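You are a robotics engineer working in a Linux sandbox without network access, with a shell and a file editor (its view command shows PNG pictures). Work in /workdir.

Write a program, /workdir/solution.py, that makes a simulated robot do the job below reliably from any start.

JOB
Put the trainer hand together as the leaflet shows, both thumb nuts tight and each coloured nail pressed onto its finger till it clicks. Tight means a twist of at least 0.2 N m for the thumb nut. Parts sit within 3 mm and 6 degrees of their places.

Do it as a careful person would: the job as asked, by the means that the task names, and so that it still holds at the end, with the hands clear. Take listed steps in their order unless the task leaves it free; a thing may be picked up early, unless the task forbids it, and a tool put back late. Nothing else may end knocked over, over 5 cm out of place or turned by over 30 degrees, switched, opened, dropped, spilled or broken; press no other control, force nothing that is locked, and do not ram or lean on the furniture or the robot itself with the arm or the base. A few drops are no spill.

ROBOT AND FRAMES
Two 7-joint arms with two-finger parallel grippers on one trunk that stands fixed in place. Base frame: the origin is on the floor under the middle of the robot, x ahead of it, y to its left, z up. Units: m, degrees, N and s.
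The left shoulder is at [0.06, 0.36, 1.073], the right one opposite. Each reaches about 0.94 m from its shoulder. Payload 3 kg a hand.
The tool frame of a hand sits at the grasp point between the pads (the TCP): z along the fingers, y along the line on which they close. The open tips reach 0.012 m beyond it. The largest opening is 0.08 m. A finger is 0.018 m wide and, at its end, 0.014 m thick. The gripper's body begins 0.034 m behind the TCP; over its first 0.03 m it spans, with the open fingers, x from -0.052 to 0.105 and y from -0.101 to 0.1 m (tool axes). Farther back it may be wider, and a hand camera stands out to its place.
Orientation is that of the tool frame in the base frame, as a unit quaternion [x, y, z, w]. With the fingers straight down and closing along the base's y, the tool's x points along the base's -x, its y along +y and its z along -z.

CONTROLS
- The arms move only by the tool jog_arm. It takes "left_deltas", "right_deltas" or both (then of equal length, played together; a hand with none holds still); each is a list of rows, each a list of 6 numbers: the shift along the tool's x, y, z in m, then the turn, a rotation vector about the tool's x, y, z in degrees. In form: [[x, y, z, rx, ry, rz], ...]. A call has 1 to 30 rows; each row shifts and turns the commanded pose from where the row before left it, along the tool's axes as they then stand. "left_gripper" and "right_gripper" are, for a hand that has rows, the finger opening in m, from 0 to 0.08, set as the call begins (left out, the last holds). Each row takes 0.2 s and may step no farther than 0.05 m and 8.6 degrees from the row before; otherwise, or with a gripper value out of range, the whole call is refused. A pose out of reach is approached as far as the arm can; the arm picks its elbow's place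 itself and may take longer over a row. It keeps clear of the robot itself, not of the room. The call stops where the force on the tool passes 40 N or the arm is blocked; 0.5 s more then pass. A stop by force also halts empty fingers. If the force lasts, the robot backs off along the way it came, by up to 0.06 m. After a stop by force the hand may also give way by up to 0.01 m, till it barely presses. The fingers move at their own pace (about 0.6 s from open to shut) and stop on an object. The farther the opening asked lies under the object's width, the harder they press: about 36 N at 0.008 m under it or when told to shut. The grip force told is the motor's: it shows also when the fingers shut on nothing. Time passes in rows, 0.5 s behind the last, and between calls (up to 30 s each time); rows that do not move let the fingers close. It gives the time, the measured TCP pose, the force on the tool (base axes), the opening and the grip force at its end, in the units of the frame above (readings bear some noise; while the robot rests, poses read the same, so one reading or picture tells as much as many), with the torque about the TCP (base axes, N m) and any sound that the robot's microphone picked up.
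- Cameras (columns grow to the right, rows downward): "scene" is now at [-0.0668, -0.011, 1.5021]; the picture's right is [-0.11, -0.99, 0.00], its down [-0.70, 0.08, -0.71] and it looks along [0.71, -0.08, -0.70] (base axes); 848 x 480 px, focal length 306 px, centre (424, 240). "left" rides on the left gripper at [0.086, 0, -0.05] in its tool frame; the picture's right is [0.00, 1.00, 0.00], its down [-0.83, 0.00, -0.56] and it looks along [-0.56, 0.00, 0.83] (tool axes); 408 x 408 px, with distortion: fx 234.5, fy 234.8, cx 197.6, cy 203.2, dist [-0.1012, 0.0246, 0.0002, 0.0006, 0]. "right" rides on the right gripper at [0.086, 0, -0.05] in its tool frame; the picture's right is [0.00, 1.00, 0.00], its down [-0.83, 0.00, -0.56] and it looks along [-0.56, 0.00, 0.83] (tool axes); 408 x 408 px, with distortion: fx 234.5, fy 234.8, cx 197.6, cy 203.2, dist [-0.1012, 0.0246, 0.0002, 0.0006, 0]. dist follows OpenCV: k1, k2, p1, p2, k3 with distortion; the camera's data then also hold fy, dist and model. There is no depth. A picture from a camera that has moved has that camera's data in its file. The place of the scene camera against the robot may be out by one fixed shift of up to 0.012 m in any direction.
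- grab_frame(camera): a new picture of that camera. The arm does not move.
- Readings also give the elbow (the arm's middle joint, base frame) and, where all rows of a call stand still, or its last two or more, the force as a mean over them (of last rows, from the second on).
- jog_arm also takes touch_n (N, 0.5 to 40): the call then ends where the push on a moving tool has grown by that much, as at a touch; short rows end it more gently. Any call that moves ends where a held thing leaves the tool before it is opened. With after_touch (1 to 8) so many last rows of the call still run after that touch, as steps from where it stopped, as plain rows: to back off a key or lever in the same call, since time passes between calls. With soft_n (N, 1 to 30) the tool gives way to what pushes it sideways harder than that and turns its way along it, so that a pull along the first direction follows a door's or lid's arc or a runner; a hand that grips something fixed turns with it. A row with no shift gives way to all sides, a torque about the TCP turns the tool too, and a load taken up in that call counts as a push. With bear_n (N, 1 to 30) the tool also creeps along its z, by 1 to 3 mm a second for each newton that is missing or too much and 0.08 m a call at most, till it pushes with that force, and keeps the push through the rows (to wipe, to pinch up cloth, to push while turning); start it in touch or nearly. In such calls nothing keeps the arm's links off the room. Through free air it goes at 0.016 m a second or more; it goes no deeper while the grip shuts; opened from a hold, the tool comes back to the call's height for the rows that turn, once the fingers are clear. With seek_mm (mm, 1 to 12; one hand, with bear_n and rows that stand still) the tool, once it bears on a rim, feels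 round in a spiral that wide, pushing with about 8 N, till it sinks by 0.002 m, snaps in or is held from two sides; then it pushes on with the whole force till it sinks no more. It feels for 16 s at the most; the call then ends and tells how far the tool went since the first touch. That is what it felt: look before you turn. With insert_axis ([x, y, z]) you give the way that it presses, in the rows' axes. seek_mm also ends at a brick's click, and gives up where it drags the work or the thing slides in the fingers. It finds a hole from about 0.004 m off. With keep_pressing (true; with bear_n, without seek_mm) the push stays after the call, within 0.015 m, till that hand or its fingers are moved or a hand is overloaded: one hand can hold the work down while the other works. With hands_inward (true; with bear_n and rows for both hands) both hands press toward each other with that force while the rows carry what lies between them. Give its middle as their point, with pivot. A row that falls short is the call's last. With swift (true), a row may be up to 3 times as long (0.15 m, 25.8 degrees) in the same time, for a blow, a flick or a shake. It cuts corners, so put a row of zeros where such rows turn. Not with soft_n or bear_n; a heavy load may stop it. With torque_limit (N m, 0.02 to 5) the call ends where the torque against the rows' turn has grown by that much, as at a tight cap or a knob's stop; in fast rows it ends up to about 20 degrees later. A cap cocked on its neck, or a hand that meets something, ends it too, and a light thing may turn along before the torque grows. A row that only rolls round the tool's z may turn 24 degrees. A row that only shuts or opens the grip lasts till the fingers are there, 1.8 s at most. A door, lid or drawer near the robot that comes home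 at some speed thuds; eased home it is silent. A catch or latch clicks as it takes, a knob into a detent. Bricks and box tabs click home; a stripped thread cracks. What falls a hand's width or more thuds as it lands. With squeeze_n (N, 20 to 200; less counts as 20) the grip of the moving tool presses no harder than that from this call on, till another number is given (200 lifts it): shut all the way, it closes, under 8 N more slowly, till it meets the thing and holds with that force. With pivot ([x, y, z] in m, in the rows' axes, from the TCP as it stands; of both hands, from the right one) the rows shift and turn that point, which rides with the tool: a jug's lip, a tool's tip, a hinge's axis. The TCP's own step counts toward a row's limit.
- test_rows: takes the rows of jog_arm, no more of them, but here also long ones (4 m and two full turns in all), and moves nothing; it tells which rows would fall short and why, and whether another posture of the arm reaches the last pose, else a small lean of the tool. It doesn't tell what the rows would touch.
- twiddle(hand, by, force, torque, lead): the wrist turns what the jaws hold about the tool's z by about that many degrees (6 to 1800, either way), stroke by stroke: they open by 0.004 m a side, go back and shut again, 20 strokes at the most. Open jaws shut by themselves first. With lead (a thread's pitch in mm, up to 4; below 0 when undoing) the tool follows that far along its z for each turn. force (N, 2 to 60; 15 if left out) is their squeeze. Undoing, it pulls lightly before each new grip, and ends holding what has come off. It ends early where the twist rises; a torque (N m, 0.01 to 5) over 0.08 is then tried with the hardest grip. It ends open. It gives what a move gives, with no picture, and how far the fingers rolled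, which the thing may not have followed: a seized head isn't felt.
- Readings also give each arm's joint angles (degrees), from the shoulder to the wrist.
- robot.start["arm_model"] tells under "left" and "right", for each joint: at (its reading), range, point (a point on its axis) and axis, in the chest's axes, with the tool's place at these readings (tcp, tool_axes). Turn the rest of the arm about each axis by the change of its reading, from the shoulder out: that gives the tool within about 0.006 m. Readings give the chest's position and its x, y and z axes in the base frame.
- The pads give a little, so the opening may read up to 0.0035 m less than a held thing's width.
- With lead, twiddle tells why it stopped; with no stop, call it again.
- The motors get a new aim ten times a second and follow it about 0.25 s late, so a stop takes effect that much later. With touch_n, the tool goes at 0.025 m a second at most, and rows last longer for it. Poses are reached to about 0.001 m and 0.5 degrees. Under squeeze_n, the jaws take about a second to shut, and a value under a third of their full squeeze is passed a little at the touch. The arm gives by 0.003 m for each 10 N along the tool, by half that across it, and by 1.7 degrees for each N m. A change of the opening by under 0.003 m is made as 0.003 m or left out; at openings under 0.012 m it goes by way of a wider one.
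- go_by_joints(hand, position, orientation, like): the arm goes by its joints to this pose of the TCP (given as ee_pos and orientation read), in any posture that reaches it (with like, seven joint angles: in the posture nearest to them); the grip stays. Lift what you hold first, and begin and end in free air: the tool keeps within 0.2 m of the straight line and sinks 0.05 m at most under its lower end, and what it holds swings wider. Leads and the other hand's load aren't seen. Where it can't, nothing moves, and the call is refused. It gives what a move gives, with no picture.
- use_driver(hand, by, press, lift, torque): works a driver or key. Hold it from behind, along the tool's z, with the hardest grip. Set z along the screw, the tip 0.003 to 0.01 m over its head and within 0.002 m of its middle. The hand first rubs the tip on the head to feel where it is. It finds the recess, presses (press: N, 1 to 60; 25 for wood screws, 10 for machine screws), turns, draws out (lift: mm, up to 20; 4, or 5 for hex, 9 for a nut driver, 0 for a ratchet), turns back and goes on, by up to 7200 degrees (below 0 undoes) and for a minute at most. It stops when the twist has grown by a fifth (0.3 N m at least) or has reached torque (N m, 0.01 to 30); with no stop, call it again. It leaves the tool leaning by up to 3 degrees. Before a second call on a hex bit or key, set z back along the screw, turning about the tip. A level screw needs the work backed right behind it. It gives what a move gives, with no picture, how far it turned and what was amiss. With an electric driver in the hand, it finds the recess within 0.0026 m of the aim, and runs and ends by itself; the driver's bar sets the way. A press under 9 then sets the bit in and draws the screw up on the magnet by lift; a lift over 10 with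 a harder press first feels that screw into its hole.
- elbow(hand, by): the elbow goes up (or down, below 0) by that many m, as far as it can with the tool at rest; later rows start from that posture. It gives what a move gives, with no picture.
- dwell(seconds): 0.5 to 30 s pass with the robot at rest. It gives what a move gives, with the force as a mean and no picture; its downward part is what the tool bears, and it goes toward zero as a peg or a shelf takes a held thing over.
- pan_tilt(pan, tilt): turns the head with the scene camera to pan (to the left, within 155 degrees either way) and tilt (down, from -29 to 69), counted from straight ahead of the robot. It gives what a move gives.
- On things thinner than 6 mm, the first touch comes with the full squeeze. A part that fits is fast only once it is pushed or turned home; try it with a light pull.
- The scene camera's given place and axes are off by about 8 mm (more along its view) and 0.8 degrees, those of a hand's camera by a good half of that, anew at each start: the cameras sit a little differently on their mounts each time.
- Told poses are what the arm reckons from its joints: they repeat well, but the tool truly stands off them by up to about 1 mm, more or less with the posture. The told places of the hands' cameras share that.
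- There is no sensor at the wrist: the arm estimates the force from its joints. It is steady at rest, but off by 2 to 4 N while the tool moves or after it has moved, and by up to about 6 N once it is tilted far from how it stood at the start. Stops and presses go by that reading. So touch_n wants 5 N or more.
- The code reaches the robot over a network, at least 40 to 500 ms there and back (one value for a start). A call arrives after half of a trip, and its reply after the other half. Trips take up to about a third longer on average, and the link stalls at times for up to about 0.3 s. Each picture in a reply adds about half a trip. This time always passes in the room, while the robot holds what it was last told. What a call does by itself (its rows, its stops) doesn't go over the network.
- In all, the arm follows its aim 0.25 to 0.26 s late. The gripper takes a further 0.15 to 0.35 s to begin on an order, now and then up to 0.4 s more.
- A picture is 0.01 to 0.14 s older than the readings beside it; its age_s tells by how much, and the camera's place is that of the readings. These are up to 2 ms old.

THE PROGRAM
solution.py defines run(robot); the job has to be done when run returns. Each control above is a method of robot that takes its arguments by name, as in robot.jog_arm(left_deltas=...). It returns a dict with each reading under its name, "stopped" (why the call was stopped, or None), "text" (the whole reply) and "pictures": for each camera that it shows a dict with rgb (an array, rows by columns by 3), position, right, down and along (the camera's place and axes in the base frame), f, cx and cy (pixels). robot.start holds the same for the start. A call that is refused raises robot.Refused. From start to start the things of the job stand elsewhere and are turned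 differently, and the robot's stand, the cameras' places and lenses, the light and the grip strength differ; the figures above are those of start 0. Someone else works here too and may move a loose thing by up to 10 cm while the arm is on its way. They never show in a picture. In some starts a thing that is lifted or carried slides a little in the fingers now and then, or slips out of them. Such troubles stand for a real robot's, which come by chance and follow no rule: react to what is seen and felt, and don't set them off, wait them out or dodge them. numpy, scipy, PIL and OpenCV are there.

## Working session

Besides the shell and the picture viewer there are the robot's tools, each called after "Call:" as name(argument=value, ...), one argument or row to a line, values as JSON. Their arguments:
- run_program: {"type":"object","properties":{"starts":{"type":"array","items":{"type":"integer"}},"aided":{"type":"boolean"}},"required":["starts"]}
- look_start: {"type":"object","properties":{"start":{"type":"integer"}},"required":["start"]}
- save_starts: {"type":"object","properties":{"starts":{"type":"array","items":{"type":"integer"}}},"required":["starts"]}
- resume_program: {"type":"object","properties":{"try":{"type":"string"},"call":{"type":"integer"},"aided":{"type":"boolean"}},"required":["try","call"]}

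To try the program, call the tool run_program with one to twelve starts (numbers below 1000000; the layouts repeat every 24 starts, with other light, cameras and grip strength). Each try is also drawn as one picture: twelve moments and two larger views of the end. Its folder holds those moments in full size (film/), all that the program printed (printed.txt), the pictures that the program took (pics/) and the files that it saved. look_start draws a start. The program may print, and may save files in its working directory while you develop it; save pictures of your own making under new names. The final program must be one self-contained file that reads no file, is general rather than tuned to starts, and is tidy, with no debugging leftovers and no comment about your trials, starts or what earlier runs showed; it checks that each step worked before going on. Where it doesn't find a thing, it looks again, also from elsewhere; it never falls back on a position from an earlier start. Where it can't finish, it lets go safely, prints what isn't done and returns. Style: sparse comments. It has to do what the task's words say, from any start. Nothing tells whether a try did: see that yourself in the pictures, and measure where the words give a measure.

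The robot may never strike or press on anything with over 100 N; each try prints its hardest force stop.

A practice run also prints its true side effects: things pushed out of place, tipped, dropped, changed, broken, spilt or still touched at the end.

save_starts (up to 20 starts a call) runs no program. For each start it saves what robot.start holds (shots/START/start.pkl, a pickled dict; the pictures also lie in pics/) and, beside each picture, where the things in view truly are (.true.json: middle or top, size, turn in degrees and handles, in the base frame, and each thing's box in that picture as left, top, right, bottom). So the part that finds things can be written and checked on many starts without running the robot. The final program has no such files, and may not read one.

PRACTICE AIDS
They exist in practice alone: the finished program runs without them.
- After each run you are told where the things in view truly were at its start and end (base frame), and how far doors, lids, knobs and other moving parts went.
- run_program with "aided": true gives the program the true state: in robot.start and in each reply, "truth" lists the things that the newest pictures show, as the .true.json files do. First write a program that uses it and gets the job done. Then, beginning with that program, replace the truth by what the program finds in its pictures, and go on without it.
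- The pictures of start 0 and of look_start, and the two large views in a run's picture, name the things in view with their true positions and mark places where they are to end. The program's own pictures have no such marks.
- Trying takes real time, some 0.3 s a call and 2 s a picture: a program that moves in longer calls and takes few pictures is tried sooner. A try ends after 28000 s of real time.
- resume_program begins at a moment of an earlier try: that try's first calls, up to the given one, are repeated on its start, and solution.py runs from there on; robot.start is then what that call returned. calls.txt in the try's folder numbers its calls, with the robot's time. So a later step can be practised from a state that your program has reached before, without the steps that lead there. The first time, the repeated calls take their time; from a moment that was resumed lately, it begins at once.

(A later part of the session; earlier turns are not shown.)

```bash
cd /workdir && sed -n '/^def grips/,/^class Hold/p;/^def holds/,/^def flat_places/p' src/50_plan.py; sed -n '/^def judge/,$p' src/30_search.py
```

```text
def grips(shape):
    """Every way to pinch a shape: the tool's poses in its frame, the widths, the costs, and which hold it square."""
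    pitches = np.array([turn(Y, pitch) for pitch in np.arange(0, 360, 7.5)])[:, None]
    poses, rows = [], []
    for (k, (*point, closing, width, cost)), sign, roll in itertools.product(
            enumerate(shape.pinches + shape.rough), (1, -1), (0, 8, -8, 16, -16)):
        ahead, skew = X if closing[2] else -Z, abs(np.sin(np.radians(roll))) * width / 2
        frame = pose(np.array(point) * MM, np.c_[np.cross(sign * closing, ahead), sign * closing, ahead])
        sinks = np.array([turn(X, roll) @ pose((0, 0, (skew - sink) * MM)) for sink in SINKS])
        poses.append((frame @ pitches @ sinks).reshape(-1, 4, 4))
        square = k < len(shape.pinches) and (roll == 0 or shape in NAILS.values())
        rows += [((width + 0.05 * abs(roll)) * MM, cost + 0.35 * abs(roll) + c, square) for c in SINKS.values()] * len(pitches)
    G, (widths, costs, square) = np.vstack(poses), np.array(rows).T
    return G, widths, costs, square > 0


def fouls(shape, G, gap):
    """Whether the gripper at G would run into the part that it is to take."""
    points = put(G, np.vstack([BODY, TIPS[0] + np.outer(TIPS[1], Y) * gap]))
    low, high = shape.corners.min(0) - 0.005, shape.corners.max(0) + 0.005
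    near = np.flatnonzero(((points > low) & (points < high)).all(1))
    return (near < len(BODY)).any() or any((points[near] @ solid.normals.T < solid.offsets).all(1).any() for solid in shape.pieces)


def lean(T):
    return np.degrees(np.arccos(np.clip(-T[..., 2, 2], -1, 1)))


def leaned(arm, target, degrees, yaw):
    """A downward rotation whose top leans toward the arm's shoulder."""
    return turn(unit(np.cross(Z, arm.shoulder - target)), degrees) @ turn(Z, yaw) @ DOWN


def strain(arm, T, per_degree=0.05):
    """A cost for leaning the tool, twisting the wrist and stretching the arm."""
    stretch, _, twist = arm.stance(T)
    cost = per_degree * lean(T) + np.maximum(lean(T) - 25, 0) / 6 + np.maximum(stretch - 0.69, 0) / 0.008
    cost += twist / 150 + np.maximum(twist - 120, 0) / 15
    return np.where(arm.reaches(T, 0.002) & (lean(T) < MOST_TILT), cost, np.inf)


@dataclass
class Hold:
def holds(arm, part, relief):
    """The ways in which an arm can take a part from where it lies, best first."""
    G, widths, costs, square = grips(part.shape)
    T = part.T @ G
    costs = costs + strain(arm, T)
    G, T, widths, costs, square = (column[np.isfinite(costs)] for column in (G, T, widths, costs, square))
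    for tried in part.tried:
        costs += 2.5 * (np.abs(G - tried)[:, :3, :3].max((1, 2)) < 0.1) * (np.abs(G - tried)[:, :3, 3].max(1) < 0.004)
    play, room, tight = relief.jaw_play(T, widths, (4, 7, 12))
    return [Hold(arm, part, G[i], widths[i], costs[i] + tight[i], square[i], T[i], widths[i] + play[i], room[i])
            for i in np.argsort(costs + tight)[:min(1500, np.isfinite(tight).sum())] if not fouls(part.shape, G[i], widths[i] + 0.002)]


def ways_in(part):
    """Poses, in the frame of its seat, from which a part drops into place, with costs."""
    if part.is_finger:
        return [(flat(0, 0, lift) @ turn(Y, -tip_up), cost) for lift, tip_up, cost in ((2, 3, 0), (3.5, 8, 1), (5, 12, 4))]
    if part.is_nail:
        return [(ALONE, 0)]
    lifts = [THREAD] if part.shape is NUT else [0.5, 4, 8, 12, 16, 20]
    return [(flat(0, 0, lift, spin), 0.4 * (lift - lifts[0])) for spin in part.shape.spins for lift in lifts]


def best_release(options, base, relief):
    """Of several holds on one part, the one that best puts it in its place, and how."""
    options = [hold for hold in options if hold.square]
    if not options:
        return None
    arm, part, G = options[0].arm, options[0].part, np.array([hold.G for hold in options])[:, None]
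    ways, costs = (np.array(column) for column in zip(*ways_in(part)))
    T = base @ part.seat @ ways @ G
    total = np.array([hold.cost for hold in options])[:, None] + costs
    total += strain(arm, T, 0.3 if part.is_nail or part.shape is NUT else 0.05)
    if part.is_nail:
        total[lean(T) > 17] = np.inf
    if part.is_finger:
        total += 1.5 * (G[..., 0, 0] > 0)  # the camera would not see the eye
    able, play = np.isfinite(total), np.zeros(total.shape)
    widths = np.array([hold.width for hold in options])[np.nonzero(able)[0]]
    play[able], _, tight = relief.jaw_play(T[able], widths, (3, 6))
    total[able] += tight
    i, k = np.unravel_index(total.argmin(), total.shape)
    return (options[i], Release(ways[k], play[i, k], total[i, k])) if np.isfinite(total[i, k]) else None


# ---------------------------------------------------------------- putting a part down for a new grip

def flat_places(scene, relief, shape, margin=8):
def judge(shape, T, views, others, reaches):
    """A fit with a merit by which rival shapes and poses can be compared; area is the colour it explains, in mm2."""
    fit = Fit([(shape, ALONE)], T, views, level_sigmas(T, 10, 20, 12), reaches, others)
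    fit.area = 0
    for view in views:
        pixel = put(inv(view.camera) @ fit.T, shape.centre)[2] / view.focal[0] / MM
        fit.area += (signs(view, shape.colour, others) * view.cover([(shape.pieces, fit.T)])).sum() * pixel ** 2 / len(views)
    fit.merit = fit.score + 0.2 * fit.holes + 0.3 * np.log(max(fit.area, 1) / 100) + 0.04 * (fit.T[2, 2] > 0.7)
    return fit


def examine(shape, centre, yaw, views, others, reaches):
    """The best fit of a part near a place, over the ways in which it can lie."""
    poses = [pose(centre) @ turn(Z, yaw + flip) @ turn(X, rest) @ pose(-shape.centre)
             for rest in shape.rests for flip in ((0, 90, 180, 270) if shape is NUT else (0, 180))
             if not (flip and len(shape.spins) > 1 and rest % 180 == 0)]
    return max((judge(shape, T, views, others, reaches) for T in poses), key=lambda fit: fit.merit)


def nearest_views(views, point, count=3):
    views = [view for view in views if view.sees(point[None])[0]]
    return sorted(views, key=lambda view: np.linalg.norm(view.camera[:3, 3] - point))[:count]
```

```bash
cd /workdir && ls && wc -l src/*.py && cat mk.sh && cat src/70_job.py
```

```text
__pycache__
dev
mk.sh
pics
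runs
shots
solution.py
src
start0
tab.py
tmp
   86 src/00_head.py
   70 src/10_shapes.py
  110 src/12_parts.py
  301 src/20_vision.py
  110 src/30_search.py
  142 src/32_scene.py
  132 src/40_arm.py
  403 src/50_plan.py
  202 src/60_moves.py
  451 src/70_job.py
 2007 total
#!/bin/bash
# mk.sh [dev files...] : build solution.py
cd /workdir; cat src/*.py "$@" > solution.py; python3 -m py_compile solution.py && wc -l solution.py


# ---------------------------------------------------------------- the job

# Where to feel for a pin or peg that was missed, in mm along and across the finger.
PIN_SPOTS = [(0, 0), (0, 0), (1.6, 0), (-1.6, 0), (0, 1.6), (0, -1.6)]
PEG_SPOTS = [(0, 0)] + [tuple(radius * turn(Z, first + angle)[:2, 0]) for radius, first in ((1.7, 0), (2.9, 30))
                        for angle in (0, 180, 60, 240, 120, 300)]


class Job(Workplace):

    def pick(self, hold):
        """Takes a part, after a last look at it, and lifts it clear."""
        arm, part = hold.arm, hold.part
        part.tried.append(hold.G)
        self.travel(arm, backed_off(hold.start, 0.028), hold.opening)
        others = self.scene.around(part.centre, part.shape, part)
        upright = np.abs(part.T[2, :3])
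        fit = Fit([(part.shape, ALONE)], part.T, [arm.look()], sigmas(2 - 1.9 * upright, 0.1 + 2 * upright), CLOSE, others)
        if fit.count > 40 and (fit.score < 0.35 or np.linalg.norm(put(fit.T, part.shape.centre) - part.centre) > 0.004):
            raise Trouble(f'the {part.name} has moved')
        start = fit.T @ inv(part.T) @ hold.start
        self.grasp(hold, start)
        arm.load, part.last, part.T = hold, part.centre, None
        if arm.go(raised(arm.aim, 0.015), step=0.005, touch_n=15):
            part.T = start @ inv(hold.G)
            self.let_go(arm, hold.opening)
            raise Trouble(f'the {part.name} is caught')

    def grasp(self, hold, T):
        arm = hold.arm
        if self.lower(arm, T, backed_off(T, 0.008)) > 0.002:
            arm.fly(backed_off(arm.aim, 0.03))
            raise Trouble(f'something is in the way of the jaws at the {hold.part.name}')
        arm.set_jaws(0)
        if not hold.width - 0.0045 < arm.gap < hold.width + 0.002:
            self.let_go(arm, hold.opening)
            raise Trouble(f'the jaws shut badly on the {hold.part.name}')

    def lower(self, arm, goal, *through, step=0.003):
        """Goes down by touch and leaves the tool unloaded; tells how far above the goal it was stopped."""
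        free = arm.force[2]
        stopped = through and arm.go(*through, step=0.005, touch_n=8) or arm.go(goal, step=step, touch_n=7)
        short = arm.at[2, 3] - goal[2, 3] if stopped else 0
        if stopped:
            self.ease(arm, free)
        return short

    def ease(self, arm, free, spare=0.0007):
        rise = 0.0003 * max(arm.force[2] - free, 0) + spare
        if rise > 0.0006:
            arm.go(raised(arm.aim, rise))

    def press(self, arm, force, free, floor):
        """Presses straight down, step by step, until something clicks or the force is reached."""
        clicks = arm.clicks
        for _ in range(18):
            lack = force - (arm.force[2] - free)
            if arm.clicks > clicks or lack < 1 or arm.at[2, 3] < floor:
                return
            if arm.go(raised(arm.aim, -np.clip(lack / 3000, 0.0008, 0.0025)), rest=2):
                return

    def let_go(self, arm, opening):
        arm.load = None
        arm.set_jaws(opening)
        arm.fly(backed_off(arm.aim, 0.025), step=0.02)

    def look_in_hand(self, hold):
        """Measures how the part sits in the jaws; gives the view."""
        view, shape, closing = hold.arm.look(), hold.part.shape, np.abs(hold.G[:3, 1])
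        others, best = self.scene.around(hold.arm.at[:3, 3], shape), None
        for mm, reaches in ((0.9, CLOSE[1:]), (2.5, CLOSE), (5, (12, 8) + CLOSE)):
            sigma = sigmas(mm - (mm - 0.4) * closing, (0.7 if hold.square else 5) + (1 if hold.part.is_nail else 5) * closing)
            fit = Fit([(shape, ALONE)], inv(hold.G), [view], sigma, reaches, others, put(hold.G, 0.008 * Z), held=True)
            if best is None or fit.score > best.score + 0.04 + 7 / max(best.count, 30):
                best = fit
        if best.score > 0.5:
            hold.G = inv(best.T)
        return view

    def plan(self, part, T=None):
        """The best way to take a part straight to its place, if there is one, and all holds on it."""
        relief = self.relief(part)
        part = part if T is None else part.put_at(T)
        options = [holds(arm, part, relief) for arm in self.arms]
        ways = [best_release(held, self.scene.base, relief) for held in options]
        return min(filter(None, ways), key=lambda way: way[1].cost, default=None), sorted(sum(options, []), key=lambda hold: hold.cost)

    def bring(self, part):
        """Takes a part to its place, or else makes it easier to take."""
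        scene, relief = self.scene, self.relief(part)
        way, options = self.plan(part)
        nudge = None if way else roll_over(scene, self.arms, part, relief)
        if len(part.tried) > 2 or not (nudge or options):
            nudge = draw_clear(scene, self.arms, part, relief) or nudge
        elif not (nudge or way) and options[0].cost > 14:
            nudge = draw_clear(scene, self.arms, part, relief, options[0].cost - 4)
        if nudge:
            self.nudge(part, nudge)
        elif way:
            self.get_bearings(way[0].arm, part)
            self.pick(way[0])
            self.place(*way)
        elif options:
            hold = self.best_to_right(options)
            self.pick(hold)
            if not hold.square:
                self.look_in_hand(hold)
            self.put_down(self.hand_over(hold) if needs_turning(hold) else hold)
        else:
            raise Lost(f'the jaws cannot get at the {part.name}')

    def get_bearings(self, arm, part):
        """Measures where a part has to go with the camera of the arm that brings it."""
        if part.is_nail:
            try:
                self.review(part.host, arm)
            finally:
                part.host.mounted = True
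        if self.gauge is not arm:
            self.check_base(arm)

    def nudge(self, part, nudge):
        arm = nudge.arm
        self.travel(arm, raised(nudge.start, 0.012), 0)
        arm.go(raised(nudge.start, -0.003), step=0.002, touch_n=5)
        arm.go(pose(nudge.shift) @ arm.aim, step=0.003, bear_n=5)
        part.T, part.tried = nudge.result, []
        arm.fly(raised(arm.aim, 0.025))

    def best_to_right(self, options):
        """The hold from which a part is best turned upright."""
        options = sorted(options, key=lambda hold: hold.cost + (20 if needs_turning(hold) else 0.12 * max(lean(hold.G) - 23, 0)))
        weighed = set()
        for hold in options:
            kind = (hold.arm.side, *np.round(hold.G[:2, 3] / 0.004), *np.round(hold.G[:2, 0] * 2))
            if kind not in weighed and (not needs_turning(hold) or counter_hold(hold, self.other(hold.arm))):
                return hold
            weighed.add(kind)
        return options[0]

    def hand_over(self, hold):
        """The other arm takes the part from its top."""
        giver, taker = hold.arm, self.other(hold.arm)
        self.travel(giver, giving_pose(giver))
        self.look_in_hand(hold)
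        counter = counter_hold(hold, taker)
        if counter is None:
            return hold
        T = giver.at @ inv(hold.G) @ counter.G
        self.travel(taker, T @ pose((0, 0, -0.08)), counter.width + 0.016, alone=False)
        if not taker.go(T, step=0.01, touch_n=10) or apart(taker.at, T)[0] < 0.003:
            taker.set_jaws(0)
        if counter.width - 0.0045 < taker.gap < counter.width + 0.002:
            hold, leaving, opening = counter, giver, hold.width + 0.016
        else:
            leaving, opening = taker, counter.width + 0.016
        leaving.load, hold.arm.load = None, hold
        leaving.set_jaws(opening)
        leaving.fly(leaving.aim @ pose((0, 0, -0.08)), step=0.02)
        hold.part.last = hold.arm.at[:3, 3]
        return hold

    def put_down(self, hold):
        """Leaves a held part on free ground, if possible where it can then be taken straight to its place."""
        arm, part, scene, relief = hold.arm, hold.part, self.scene, self.relief()
        near = put(scene.base, part.seat[:3, 3])
        for upright, margin in ((True, 8), (False, 20), (False, 8)):
            ways = put_downs(hold, flat_places(scene, relief, part.shape, margin), relief, near, upright)
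            if ways:
                break
        else:
            raise Trouble(f'there is no room to put the {part.name} down')
        best, weighed = (np.inf, ways[0]), []
        for way in ways if upright else []:
            if len(weighed) < 24 and way[0].cost + 2 < best[0] and all(np.abs(way[1] - T).max() > 0.045 for T in weighed):
                weighed.append(way[1])
                onward = self.plan(part, way[1])[0]
                best = min(best, (way[0].cost + onward[1].cost if onward else np.inf, way), key=lambda pair: pair[0])
        release, place = best[1]
        T = release.goal @ hold.G
        self.travel(arm, raised(T, 0.014))
        self.lower(arm, T)
        part.T, part.tried = place, []
        self.let_go(arm, hold.width + release.play)

    def place(self, hold, release):
        """Puts a held part onto its stud, pin or peg and lets go."""
        arm, part, scene = hold.arm, hold.part, self.scene
        spots = list(PIN_SPOTS) if part.is_finger else [(0, 0)] * 2
        for _ in range(len(spots) + 3):
            hover = max(part.entry + 0.006 - release.goal[2, 3], 0.004)
            self.travel(arm, raised(scene.base @ part.seat @ release.goal @ hold.G, hover))
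            part.last, before = arm.at[:3, 3], hold.G
            view = self.look_in_hand(hold)
            fit = scene.fit_base([view], sigmas((2, 2, 0.1), (0.02, 0.02, 1)), scene.loose() + [(part.shape, arm.at @ inv(hold.G))])
            if fit.count > 100 and fit.score < 0.25:
                self.gauge = None
                raise Trouble('the base has moved')
            distance, angle = apart(before, hold.G)
            if distance > 0.002 or angle > 3:
                way = best_release([hold], scene.base, self.relief())
                if way is None:
                    break
                release = way[1]
                continue
            T = scene.base @ part.seat @ flat(*spots.pop(0), 0) @ release.goal @ hold.G
            arm.fly(raised(T, hover))
            if self.press_on(hold) if part.is_nail else self.thread(hold, T, hover):
                part.T, part.tried = scene.base @ raised(part.seat, THREAD * MM * (part.shape is NUT)), []
                return self.let_go(arm, hold.width + release.play)
            arm.go(raised(T, hover), step=0.005)
            if not spots:
                break
        self.put_down(hold)

    def thread(self, hold, T, hover):
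        """Lowers a held part; tells whether its hole has found the stud or pin."""
        arm, free = hold.arm, hold.arm.force[2]
        short = self.lower(arm, T)
        if hold.part.is_finger:
            return max(short, arm.at[2, 3] - T[2, 3]) < 0.0012
        if short > 0.002:
            arm.jog([STILL] * 2, bear_n=8, seek_mm=4, insert_axis=(-arm.aim[2, :3]).tolist())
            self.ease(arm, free, max(T[2, 3] - arm.at[2, 3], 0.0007))
        return arm.at[2, 3] < T[2, 3] + max(hover - 0.010, 0.0025)

    def press_on(self, hold):
        """Feels for the peg with a held nail and presses it on; tells whether it sits on the peg."""
        arm, nail = hold.arm, hold.part
        poses = [self.scene.base @ nail.seat @ flat(x, y, 0) @ hold.G for x, y in PEG_SPOTS]
        clicks, floor, heights = arm.clicks, poses[0][2, 3] - 0.004, []
        arm.go(raised(poses[0], 0.0065), rest=3)
        free = arm.force[2]

        def feel(T):
            arm.go(raised(arm.aim, T[2, 3] + 0.0065 - arm.aim[2, 3]), raised(T, 0.0065), raised(T, 0.002), step=0.005, rest=2)
            self.press(arm, 6, free, floor)
            return arm.at[2, 3] + 0.000285 * (arm.force[2] - free)

        for T in poses:
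            heights.append(feel(T))
            if T is poses[0] and arm.clicks == clicks:
                self.press(arm, 16, free, floor)
            if arm.clicks > clicks:
                break
            if heights[-1] < floor + 0.001:
                return False
            if len(heights) > 2 and min(heights) < np.median(heights) - 0.0009:
                if np.argmin(heights) < len(heights) - 1:
                    feel(poses[np.argmin(heights)])
                if arm.clicks == clicks:
                    self.press(arm, 26, free, floor)
                break
        else:
            return False
        nail.fast = arm.clicks > clicks
        arm.go(raised(arm.aim, max(arm.at[2, 3] - arm.aim[2, 3], 0) * 1.5), rest=2)
        return True

    def press_home(self, nail):
        """Presses on a nail that lies on its peg with the shut jaws; tells whether it clicked."""
        touch = wipe(self.arms, nail, np.zeros(3), nail.T, self.relief(nail))
        if touch is None:
            return False
        arm, clicks = touch.arm, touch.arm.clicks
        self.travel(arm, raised(touch.start, 0.012), 0)
        arm.go(raised(touch.start, 0.003), rest=3)
        self.press(arm, 32, arm.force[2], touch.start[2, 3] - 0.008)
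        arm.go(raised(touch.start, 0.025), step=0.01)
        return arm.clicks > clicks

    def tighten(self, nut):
        """Runs a nut down its stud; tells whether it came tight."""
        scene = self.scene
        height = max((inv(scene.base @ nut.seat) @ nut.T)[2, 3], 0)

        def grip(arm, tilt):
            middle = put(scene.base @ nut.seat, (height + 0.0087) * Z)
            yaw = heading(middle - arm.shoulder) - 45 * arm.sign
            return pose(middle) @ leaned(arm, middle, tilt, yaw) @ pose((0, 0, -0.0083 + tilt * 0.00008))

        stances = [(arm, tilt) for tilt in range(0, 25, 2) for arm in (self.active, self.other(self.active))]
        arm, tilt = next(((arm, tilt) for arm, tilt in stances if arm.reaches(grip(arm, tilt), 0.003)), (None, 0))
        if arm is None:
            raise Lost(f'the {nut.name} is out of reach')
        if self.gauge is not arm:
            self.check_base(arm)
        T = grip(arm, tilt)
        self.travel(arm, raised(T, 0.016), 0.038)
        if self.lower(arm, T) > 0.003:
            raise Trouble(f'something is in the way of the jaws at the {nut.name}')
        tight, floor = False, T[2, 3] - height - 0.0018
        for _ in range(5):
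            turns = (arm.at[2, 3] - floor) / MM
            if tight or turns < 0.3:
                break
            stopped = arm.call('twiddle', hand=arm.side, by=float(min(360 * turns, 1800)), force=15, torque=0.33, lead=1)
            tight = 'torque asked' in (stopped or '')
            arm.resync()
        nut.T = scene.base @ raised(nut.seat, max(arm.at[2, 3] - floor - 0.0018, 0))
        self.let_go(arm, 0.038)
        return tight

    def misplacement(self, part):
        """How far a part is off its seat: sideways and upward in m, and in degrees."""
        off = inv(self.scene.base @ part.seat) @ part.T
        shifts = [put(off, k * part.shape.centre) - k * part.shape.centre for k in range(3 if part.is_finger else 2)]
        angle = np.degrees(np.arccos(min(off[2, 2], 1))) if part.shape is NUT else min(
            apart(off, turn(Z, spin))[1] for spin in part.shape.spins)
        return max(np.hypot(*shift[:2]) for shift in shifts[:2]), max(shift[2] for shift in shifts), angle

    def is_on(self, part):
        """Whether a part sits on its stud, pin or peg, though it may not be fast yet."""
        if part.shape is NUT:
            limits = 0.0035, 0.011, 40
        elif part.is_nail:
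            limits = (0.005, 0.006, 30) if part.fast else (0.0025, 0.005, 15)
        else:
            limits = 0.0045, 0.003, 7
        return bool(np.all(np.less(self.misplacement(part), limits)))

    def settle(self, part):
        part.placed, part.mounted = levelled(inv(self.scene.base) @ part.T, part.drawn[2, 3]), True

    def review(self, part, arm=None):
        """Measures a mounted part anew; it counts as loose again if it has left its place."""
        part.mounted, part.T = False, self.scene.base @ part.placed
        if self.inspect(part, arm) and self.is_on(part):
            self.settle(part)

    def mount(self, part):
        """Gets one part into its place, and sees that it is."""
        pressed = False
        for _ in range(10):
            try:
                self.locate(part)
                if not self.is_on(part) or (pressed and not part.fast):
                    part.fast = pressed = False
                    self.bring(part)
                elif part.shape is NUT and not (part.fast and self.misplacement(part)[1] < 0.003):
                    part.fast = self.tighten(part)
                elif part.is_nail and not part.fast:
                    part.fast, pressed = self.press_home(part), True
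                else:
                    return self.settle(part)
            except Trouble as trouble:
                print(trouble)
                self.recover()

    def recover(self, tries=3):
        """Frees the arms and puts down what they still hold."""
        try:
            for arm in self.arms:
                if apart(arm.aim, arm.home)[0] > 0.02:
                    arm.go(raised(arm.aim, 0.02), step=0.01)
            for arm in self.arms:
                if arm.load and self.gauge is None:
                    self.check_base(self.other(arm))
                if arm.load:
                    self.put_down(arm.load)
        except Trouble:
            if tries == 1:
                raise
            self.recover(tries - 1)

    def draw_base_near(self):
        """Slides the base by a cradle until the upright tool reaches its studs and finger tips."""
        scene = self.scene
        for _ in range(4):
            shift = base_shift(scene, self.arms)
            if np.linalg.norm(shift) < 0.008:
                return
            relief, middle, options = self.relief(), put(scene.base, BASE.extras[0].centre), []
            for pin, angle, length, _, _ in DIGITS.values():
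                cradle = Part('base', CRADLE, flat(*pin, 0, angle) @ flat(length - 18, 0, 0))
                cradle.T = scene.base @ cradle.seat
                lever = abs(np.cross(cradle.centre - middle, unit(shift))[2])
                options += [(hold.cost + lever / 0.008, hold) for arm in self.arms for hold in holds(arm, cradle, relief)
                            if hold.square and arm.reaches(pose(shift) @ hold.start)]
            if not options:
                return
            hold = min(options, key=lambda pair: pair[0])[1]
            arm, known = hold.arm, scene.base
            try:
                self.check_base(arm)
                if apart(known, scene.base)[0] > 0.005:
                    continue
                T = scene.base @ inv(known) @ hold.start
                self.travel(arm, backed_off(T, 0.028), hold.opening)
                self.grasp(hold, T)
                arm.go(pose(shift) @ T, step=0.008, touch_n=25)
                scene.base = pose((arm.at[:3, 3] - T[:3, 3]) * (1, 1, 0)) @ scene.base
                self.let_go(arm, hold.opening)
            except Trouble as trouble:
                print(trouble)
                self.recover()
            self.check_base(arm)

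    def do_step(self, parts):
        """Mounts the parts of one of the leaflet's steps; tells whether all are in place."""
        for _ in range(3):
            for part in parts:
                try:
                    if not part.mounted:
                        self.mount(part)
                except Lost as loss:
                    print(loss)
            for part in parts:
                try:
                    if part.mounted and (part.is_finger or part.is_nail):
                        self.review(part)
                except Trouble as trouble:
                    print(trouble)
                    self.recover()
            if all(part.mounted for part in parts):
                return True
        return False

    def assemble(self):
        self.survey()
        self.draw_base_near()
        for step in self.scene.steps:
            if not self.do_step(step):
                return

    def leave(self):
        """Sets down what is still held and takes both hands away."""
        for arm in self.arms:
            try:
                if arm.load:
                    opening = arm.load.width + 0.008
                    self.lower(arm, raised(arm.aim, TABLE - arm.aim[2, 3]), step=0.005)
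                    self.let_go(arm, opening)
                self.travel(arm, arm.home, alone=False)
            except Trouble as trouble:
                print(trouble)
                arm.go(raised(arm.aim, 0.08), step=0.02)


def run(robot):
    job = Job(robot)
    try:
        job.assemble()
    except (Trouble, Lost, robot.Refused) as reason:
        print('Stopped:', reason)
    job.leave()
    left = [part.name for part in job.scene.parts if not part.mounted]
    print('Not done: ' + ', '.join(left) if left else 'The trainer hand is together.')
```

```bash
cd /workdir && cat src/00_head.py src/40_arm.py src/32_scene.py
```

```text
"""Assembles the trainer hand: cushion, palm, fingers, back, cuff, thumb nuts, nails."""
import copy
import functools
import itertools
from dataclasses import dataclass

import cv2
import numpy as np
from scipy import ndimage
from scipy.optimize import linear_sum_assignment
from scipy.spatial import ConvexHull
from scipy.spatial.transform import Rotation

MM = 0.001
X, Y, Z = np.eye(3)
TABLE = 0.74  # the datum for heights; each arm feels how far off it its own readings are


# ---------------------------------------------------------------- poses

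def pose(at=(0, 0, 0), rot=None):
    T = np.eye(4)
    T[:3, 3] = at
    if rot is not None:
        T[:3, :3] = rot
    return T


def turn(axis, degrees):
    return pose(rot=Rotation.from_rotvec(np.radians(degrees) * np.asarray(axis, float)).as_matrix())


def inv(T):
    return pose(-T[:3, :3].T @ T[:3, 3], T[:3, :3].T)


def put(T, points):
    return np.asarray(points) @ T[:3, :3].T + T[:3, 3]


def exp(d):
    return pose(d[:3], Rotation.from_rotvec(d[3:]).as_matrix())


def log(T):
    return np.r_[T[:3, 3], Rotation.from_matrix(T[:3, :3]).as_rotvec()]


def apart(A, B):
    """Distance in m and angle in degrees between two poses."""
    d = log(inv(A) @ B)
    return np.linalg.norm(d[:3]), np.degrees(np.linalg.norm(d[3:]))


def unit(v):
    return v / max(np.linalg.norm(v), 1e-12)


def heading(v):
    return np.degrees(np.arctan2(v[..., 1], v[..., 0]))


def wrap(degrees):
    return (degrees + 180) % 360 - 180


def raised(T, dz):
    return pose((0, 0, dz)) @ T


def flat(x, y, z, yaw=0):
    """A level pose, given in mm and degrees."""
    return pose(np.array([x, y, z]) * MM) @ turn(Z, yaw)


def levelled(T, z):
    return pose((*T[:2, 3], z)) @ turn(Z, heading(T[:3, 0]))


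def about(point, T):
    return pose(point) @ T @ pose(-np.asarray(point))


def sigmas(mm, degrees):
    return np.r_[np.ones(3) * np.asarray(mm) * MM, np.radians(np.ones(3) * np.asarray(degrees))]


# ---------------------------------------------------------------- arms

DOWN = pose(rot=np.diag([-1.0, 1, -1]))
STILL = [0.0] * 6


class Trouble(Exception):
    """A step went wrong in a way that a new look and a new try may mend."""


class Lost(Exception):
    """A part can't be found or can't be taken."""


def tilt_of(T):
    """The rotation vector that leans a downward tool into T's direction."""
    z = T[..., :3, 2]
    axis = np.cross(-Z, z)
    size = np.linalg.norm(axis, axis=-1, keepdims=True)
    return axis / np.maximum(size, 1e-12) * np.arctan2(size, -z[..., 2:])


class Arm:
    """at is the measured pose of the tool, aim the commanded one."""

    def __init__(self, robot, side):
        self.robot, self.side = robot, side
        self.sign = 1 if side == 'left' else -1
        chest = pose(robot.start['chest position'], np.transpose(robot.start['chest axes']))
        self.shoulder = put(chest, robot.start['arm_model'][side]['point'][0])
        self.home = flat(500, 450 * self.sign, 980) @ DOWN
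        self.eye = Eye(inv(self.told(robot.start)) @ camera_pose(robot.start['pictures'][side]))
        self.clicks = 0
        self.read(robot.start)
        self.aim, self.settled, self.load = self.at, 2, None

    def told(self, reply):
        return pose(reply[self.side + '_ee_pos'], Rotation.from_quat(reply[self.side + '_orientation']).as_matrix())

    def read(self, reply):
        self.at = self.eye.datum @ self.told(reply)
        self.gap, self.force = reply[self.side + '_finger_gap'], np.array(reply[self.side + '_force'])
        self.reply = reply

    def call(self, name, **arguments):
        self.read(getattr(self.robot, name)(**arguments))
        self.clicks += 'snap' in str(self.reply.get('heard'))
        return self.reply['stopped']

    def resync(self):
        self.aim, self.settled = self.at, 0

    def stance(self, T):
        """How far the arm stretches, the tool's yaw, and how far that is from the middle of the wrist's range."""
        z = T[..., :3, 2]
        wrist = T[..., :3, 3] - 0.207 * z - self.shoulder
        along = (wrist * z).sum(-1)
        stretch = np.hypot(along, np.linalg.norm(wrist - along[..., None] * z, axis=-1) - 0.088)
        middle = heading(wrist) - 45 * self.sign
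        x = T[..., :3, 0]
        upright = x + (z - Z) * (x[..., 2:] / np.maximum(1 - z[..., 2:], 1e-6))
        twist = wrap(heading(-upright) - middle)
        return stretch, middle + twist, np.abs(twist)

    def reaches(self, T, spare=0.0):
        stretch, _, twist = self.stance(T)
        return (stretch < 0.706 - spare) & (twist < 150)

    def between(self, A, B, step, degrees=8.0):
        """Poses from A to B that turn the wrist the way round that its range allows."""
        a, b = (np.r_[T[:3, 3], tilt_of(T), self.stance(T)[1]] for T in (A, B))
        angle = np.hypot(b[6] - a[6], np.degrees(np.linalg.norm(b[3:6] - a[3:6])))
        angle *= 1 + 0.4 * max(np.linalg.norm(a[3:6]), np.linalg.norm(b[3:6]))
        count = max(1, int(np.ceil(max(np.linalg.norm(b[:3] - a[:3]) / step, angle / degrees))))
        return [exp(s[:6]) @ turn(Z, s[6]) @ DOWN for s in np.linspace(a, b, count + 1)[1:]]

    def rows(self, goals, step):
        rows, T = [], self.aim
        for goal in goals:
            if rows:
                rows.append(STILL)
            for P in self.between(T, goal, step):
                d = log(inv(T) @ P)
                rows.append([float(v) for v in np.r_[d[:3], np.degrees(d[3:])]])
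                T = P
        return rows

    def jog(self, rows, opening=None, **options):
        if opening is not None:
            options[self.side + '_gripper'] = float(np.clip(opening, 0, 0.08))
        stopped = self.call('jog_arm', **{self.side + '_deltas': rows}, **options)
        for row in rows:
            self.aim = self.aim @ exp(np.r_[row[:3], np.radians(row[3:])])
        if stopped or 'bear_n' in options:
            self.resync()
        if self.load and (self.gap < self.load.width - 0.005 or 'left the tool' in (stopped or '')):
            self.load = None
            raise Trouble('the part slipped out of the grip')
        return stopped

    def go(self, *goals, step=0.045, opening=None, rest=0, **options):
        """Moves through the goals and rests for some rows; tells why it was stopped, if it was."""
        rows = self.rows(goals, step) + [STILL] * rest
        for first in range(0, len(rows), 30):
            stopped = self.jog(rows[first:first + 30], opening, **options)
            if stopped:
                return stopped
        return None

    def fly(self, *goals, **options):
        """A move that ends in free air, where the measured pose also tells where the commanded one is."""
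        slack = 0.006 if self.settled else 0.015
        stopped = self.go(*goals, **options)
        distance, angle = apart(self.aim, self.at)
        if stopped or distance > slack or angle > 4:
            self.resync()
            raise Trouble(f'the {self.side} arm did not get there: {stopped or "it fell short"}')
        self.settled += 1
        self.aim = self.aim @ exp(log(inv(self.aim) @ self.at) / min(self.settled, 8))

    def set_jaws(self, opening):
        return self.jog([STILL], opening)

    def look(self):
        return View(self.eye, self.robot.grab_frame(camera=self.side)['pictures'][self.side], self.gap)

    def facing(self, rotation, target, distance, sideways=0.0):
        """The tool pose of this rotation whose camera sees the target from that distance, clear of the jaws."""
        lens = self.eye.on_tool @ self.eye.mount
        ray = unit(np.array([np.tan(np.radians(sideways)), -0.1, 1]))
        return pose(target - rotation[:3, :3] @ put(lens, distance * ray), rotation[:3, :3])


class Part:
    """drawn is its place by the leaflet and placed where it came to sit, both in the frame of the base.

    entry is how far above its place it meets its stud or pin, host the part that carries that pin.
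    T is its pose while it is loose, last where it was when that got lost, fast whether it is screwed or clicked on.
    """

    def __init__(self, name, shape, drawn, entry=0, host=None):
        self.name, self.shape, self.drawn, self.entry, self.host = name, shape, drawn, entry * MM, host
        self.placed, self.T, self.last = drawn, None, None
        self.mounted, self.fast, self.tried = False, False, []
        self.is_finger, self.is_nail = shape in FINGERS.values(), shape in NAILS.values()

    def put_at(self, T):
        twin = copy.copy(self)
        twin.T, twin.tried = T, []
        return twin

    @property
    def seat(self):
        """Where it has to go as its host sits."""
        if self.host is None:
            return self.drawn
        T = self.host.placed @ inv(self.host.drawn) @ self.drawn
        return T if self.is_nail else pose(T[:3, 3], self.drawn[:3, :3])

    @property
    def centre(self):
        return put(self.T, self.shape.centre)

    @property
    def family(self):
        return self.shape.colour, self.is_finger


def kit():
    """The leaflet's steps in their order, each with its parts."""
    def on_studs(name, shape, z, stud=None):
        top = STUD_TOPS[1 if stud is None else stud] - (CUFF_DEPTH if shape is CUFF else 0)
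        return Part(name, shape, flat(0, STUD_GAP * (stud or 0), z), top - z)

    palm, fingers, nails = on_studs('palm', PALM, PALM_Z), [], []
    for name, (pin, angle, length, half, colour) in DIGITS.items():
        finger = Part(name, FINGERS[length, half], flat(*pin, FINGER_Z, angle), PIN_TOP - FINGER_Z, palm)
        nails.append(Part(colour + ' nail', NAILS[colour], finger.drawn @ flat(length - PEG_FROM_TIP, 0, BED_Z + 0.6), 2, finger))
        fingers.append(finger)
    return [[on_studs('cushion', CUSHION, CUSHION_Z)], [palm], fingers,
            [on_studs('back', BACK, BACK_Z)], [on_studs('cuff', CUFF, BACK_TOP - CUFF_DEPTH, 1)],
            [on_studs('front nut', NUT, BACK_TOP, 0), on_studs('rear nut', NUT, BACK_TOP + 4.4, 1)], nails]


class Scene:
    """What is known of the table and the things on it."""

    def __init__(self):
        self.edge, self.base, self.boards = None, None, {}
        self.steps = kit()
        self.parts = [part for step in self.steps for part in step]

    def assembly(self):
        return [(BASE, ALONE)] + [(part.shape, part.placed) for part in self.parts if part.mounted]

    def loose(self, *without):
        return [(part.shape, part.T) for part in self.parts if part.T is not None and not part.mounted and part not in without]

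    def things(self, *without):
        built = [] if self.base is None else [(shape, self.base @ seat) for shape, seat in self.assembly()]
        return built + list(self.boards.items()) + self.loose(*without)

    def around(self, point, shape, *without):
        return [(s, T) for s, T in self.things(*without) if s.colour != 'board'
                and np.linalg.norm(put(T, s.centre) - point) < s.radius + shape.radius + 0.02]

    def top(self):
        return XS[:, None] > (np.polyval(self.edge, YS) - 0.01 if self.edge is not None else 0.55 + 0 * YS)

    def on_table(self, points):
        """Which points lie safely within the table's edges."""
        x, y = points[..., 0], points[..., 1]
        span = np.vstack([put(T, shape.corners) for shape, T in [(BASE, self.base), *self.boards.items()]])[:, 1]
        return (x > np.polyval(self.edge, y) + 0.012) & (y > span.min() - 0.125) & (y < span.max() + 0.125)

    def fit_base(self, views, sigma, others):
        members = [(shape, T) for shape, T in self.assembly() if shape in (BASE, CUSHION, PALM, BACK)]
        small = [(shape, self.base @ T) for shape, T in self.assembly()[1:] if shape not in (CUSHION, PALM, BACK)]
        return Fit(members, self.base, views, sigma, CLOSE, small + others)

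    def find_base(self, views):
        members = self.assembly()
        fits = [Fit(members, T, views, sigmas((20, 20, 8), (1, 1, 10)), (14, 10, 7, 5, 3, 2))
                for T in hunt(members, views, [TABLE], [], 4, self.top(), margin=6)]
        best = max(fits, key=lambda fit: fit.score, default=None)
        if best is None or best.score < 0.42:
            return False
        self.base = levelled(best.T, TABLE)
        return True

    def find_boards(self, views):
        for shape, side in zip(BOARDS, (1, -1)):
            where = self.top() & (side * (YS - self.base[1, 3]) > 0.15)
            for T in hunt([(shape, ALONE)], views, [TABLE], [], 1, where, range(-120, -55, 4), 8):
                near = nearest_views(views, T[:3, 3], 4)
                others = [thing for thing in self.things() if thing[0] not in BOARDS]
                fit = Fit([(shape, ALONE)], T, near, sigmas((20, 20, 0.1), (0.01, 0.01, 10)), (14, 9, 5, 3, 2), others)
                if fit.score > 0.3 or shape not in self.boards:
                    self.boards[shape] = fit.T

    def weigh(self, part, T, centre, views, *without):
        near = nearest_views(views, centre)
        if near:
            fit = examine(part.shape, centre, heading(T[:3, 0]), near, self.around(centre, part.shape, *without), (9, 6, 4, 2.5, 1.8))
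            if fit.score > 0.3 and fit.area > 60 and TABLE - 0.004 < put(fit.T, part.shape.centre)[2] < TABLE + 0.1:
                return fit
        return None

    def find_parts(self, views, wanted):
        """Looks for these parts all over the table, large ones first."""
        for part in wanted:
            part.T = None
        for part in sorted(wanted, key=lambda part: -part.shape.radius):
            yaws = [0] if part.shape is NUT else range(0, 360 if part.shape in (PALM, BACK) else 180, 12)
            heights = TABLE + np.array([0.002, 0.018, 0.042])
            sites = hunt([(part.shape, ALONE)], views, heights, self.things(), 3, self.top(), yaws)
            fits = [self.weigh(part, T, put(T, part.shape.centre), views) for T in sites]
            best = max(filter(None, fits), key=lambda fit: fit.merit, default=None)
            if best:
                part.T = best.T
        for family in {part.family for part in wanted}:
            self.tell_apart([part for part in wanted if part.family == family], views)

    def tell_apart(self, parts, views):
        found = [part for part in parts if part.T is not None]
        if len({part.shape for part in parts}) < 2 or not found:
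            return
        fits = [[self.weigh(part, site.T, site.centre, views, site) for site in found] for part in parts]
        for part in parts:
            part.T = None
        for i, j in zip(*linear_sum_assignment([[-fit.merit if fit else 0 for fit in row] for row in fits])):
            if fits[i][j]:
                parts[i].T = fits[i][j].T
```

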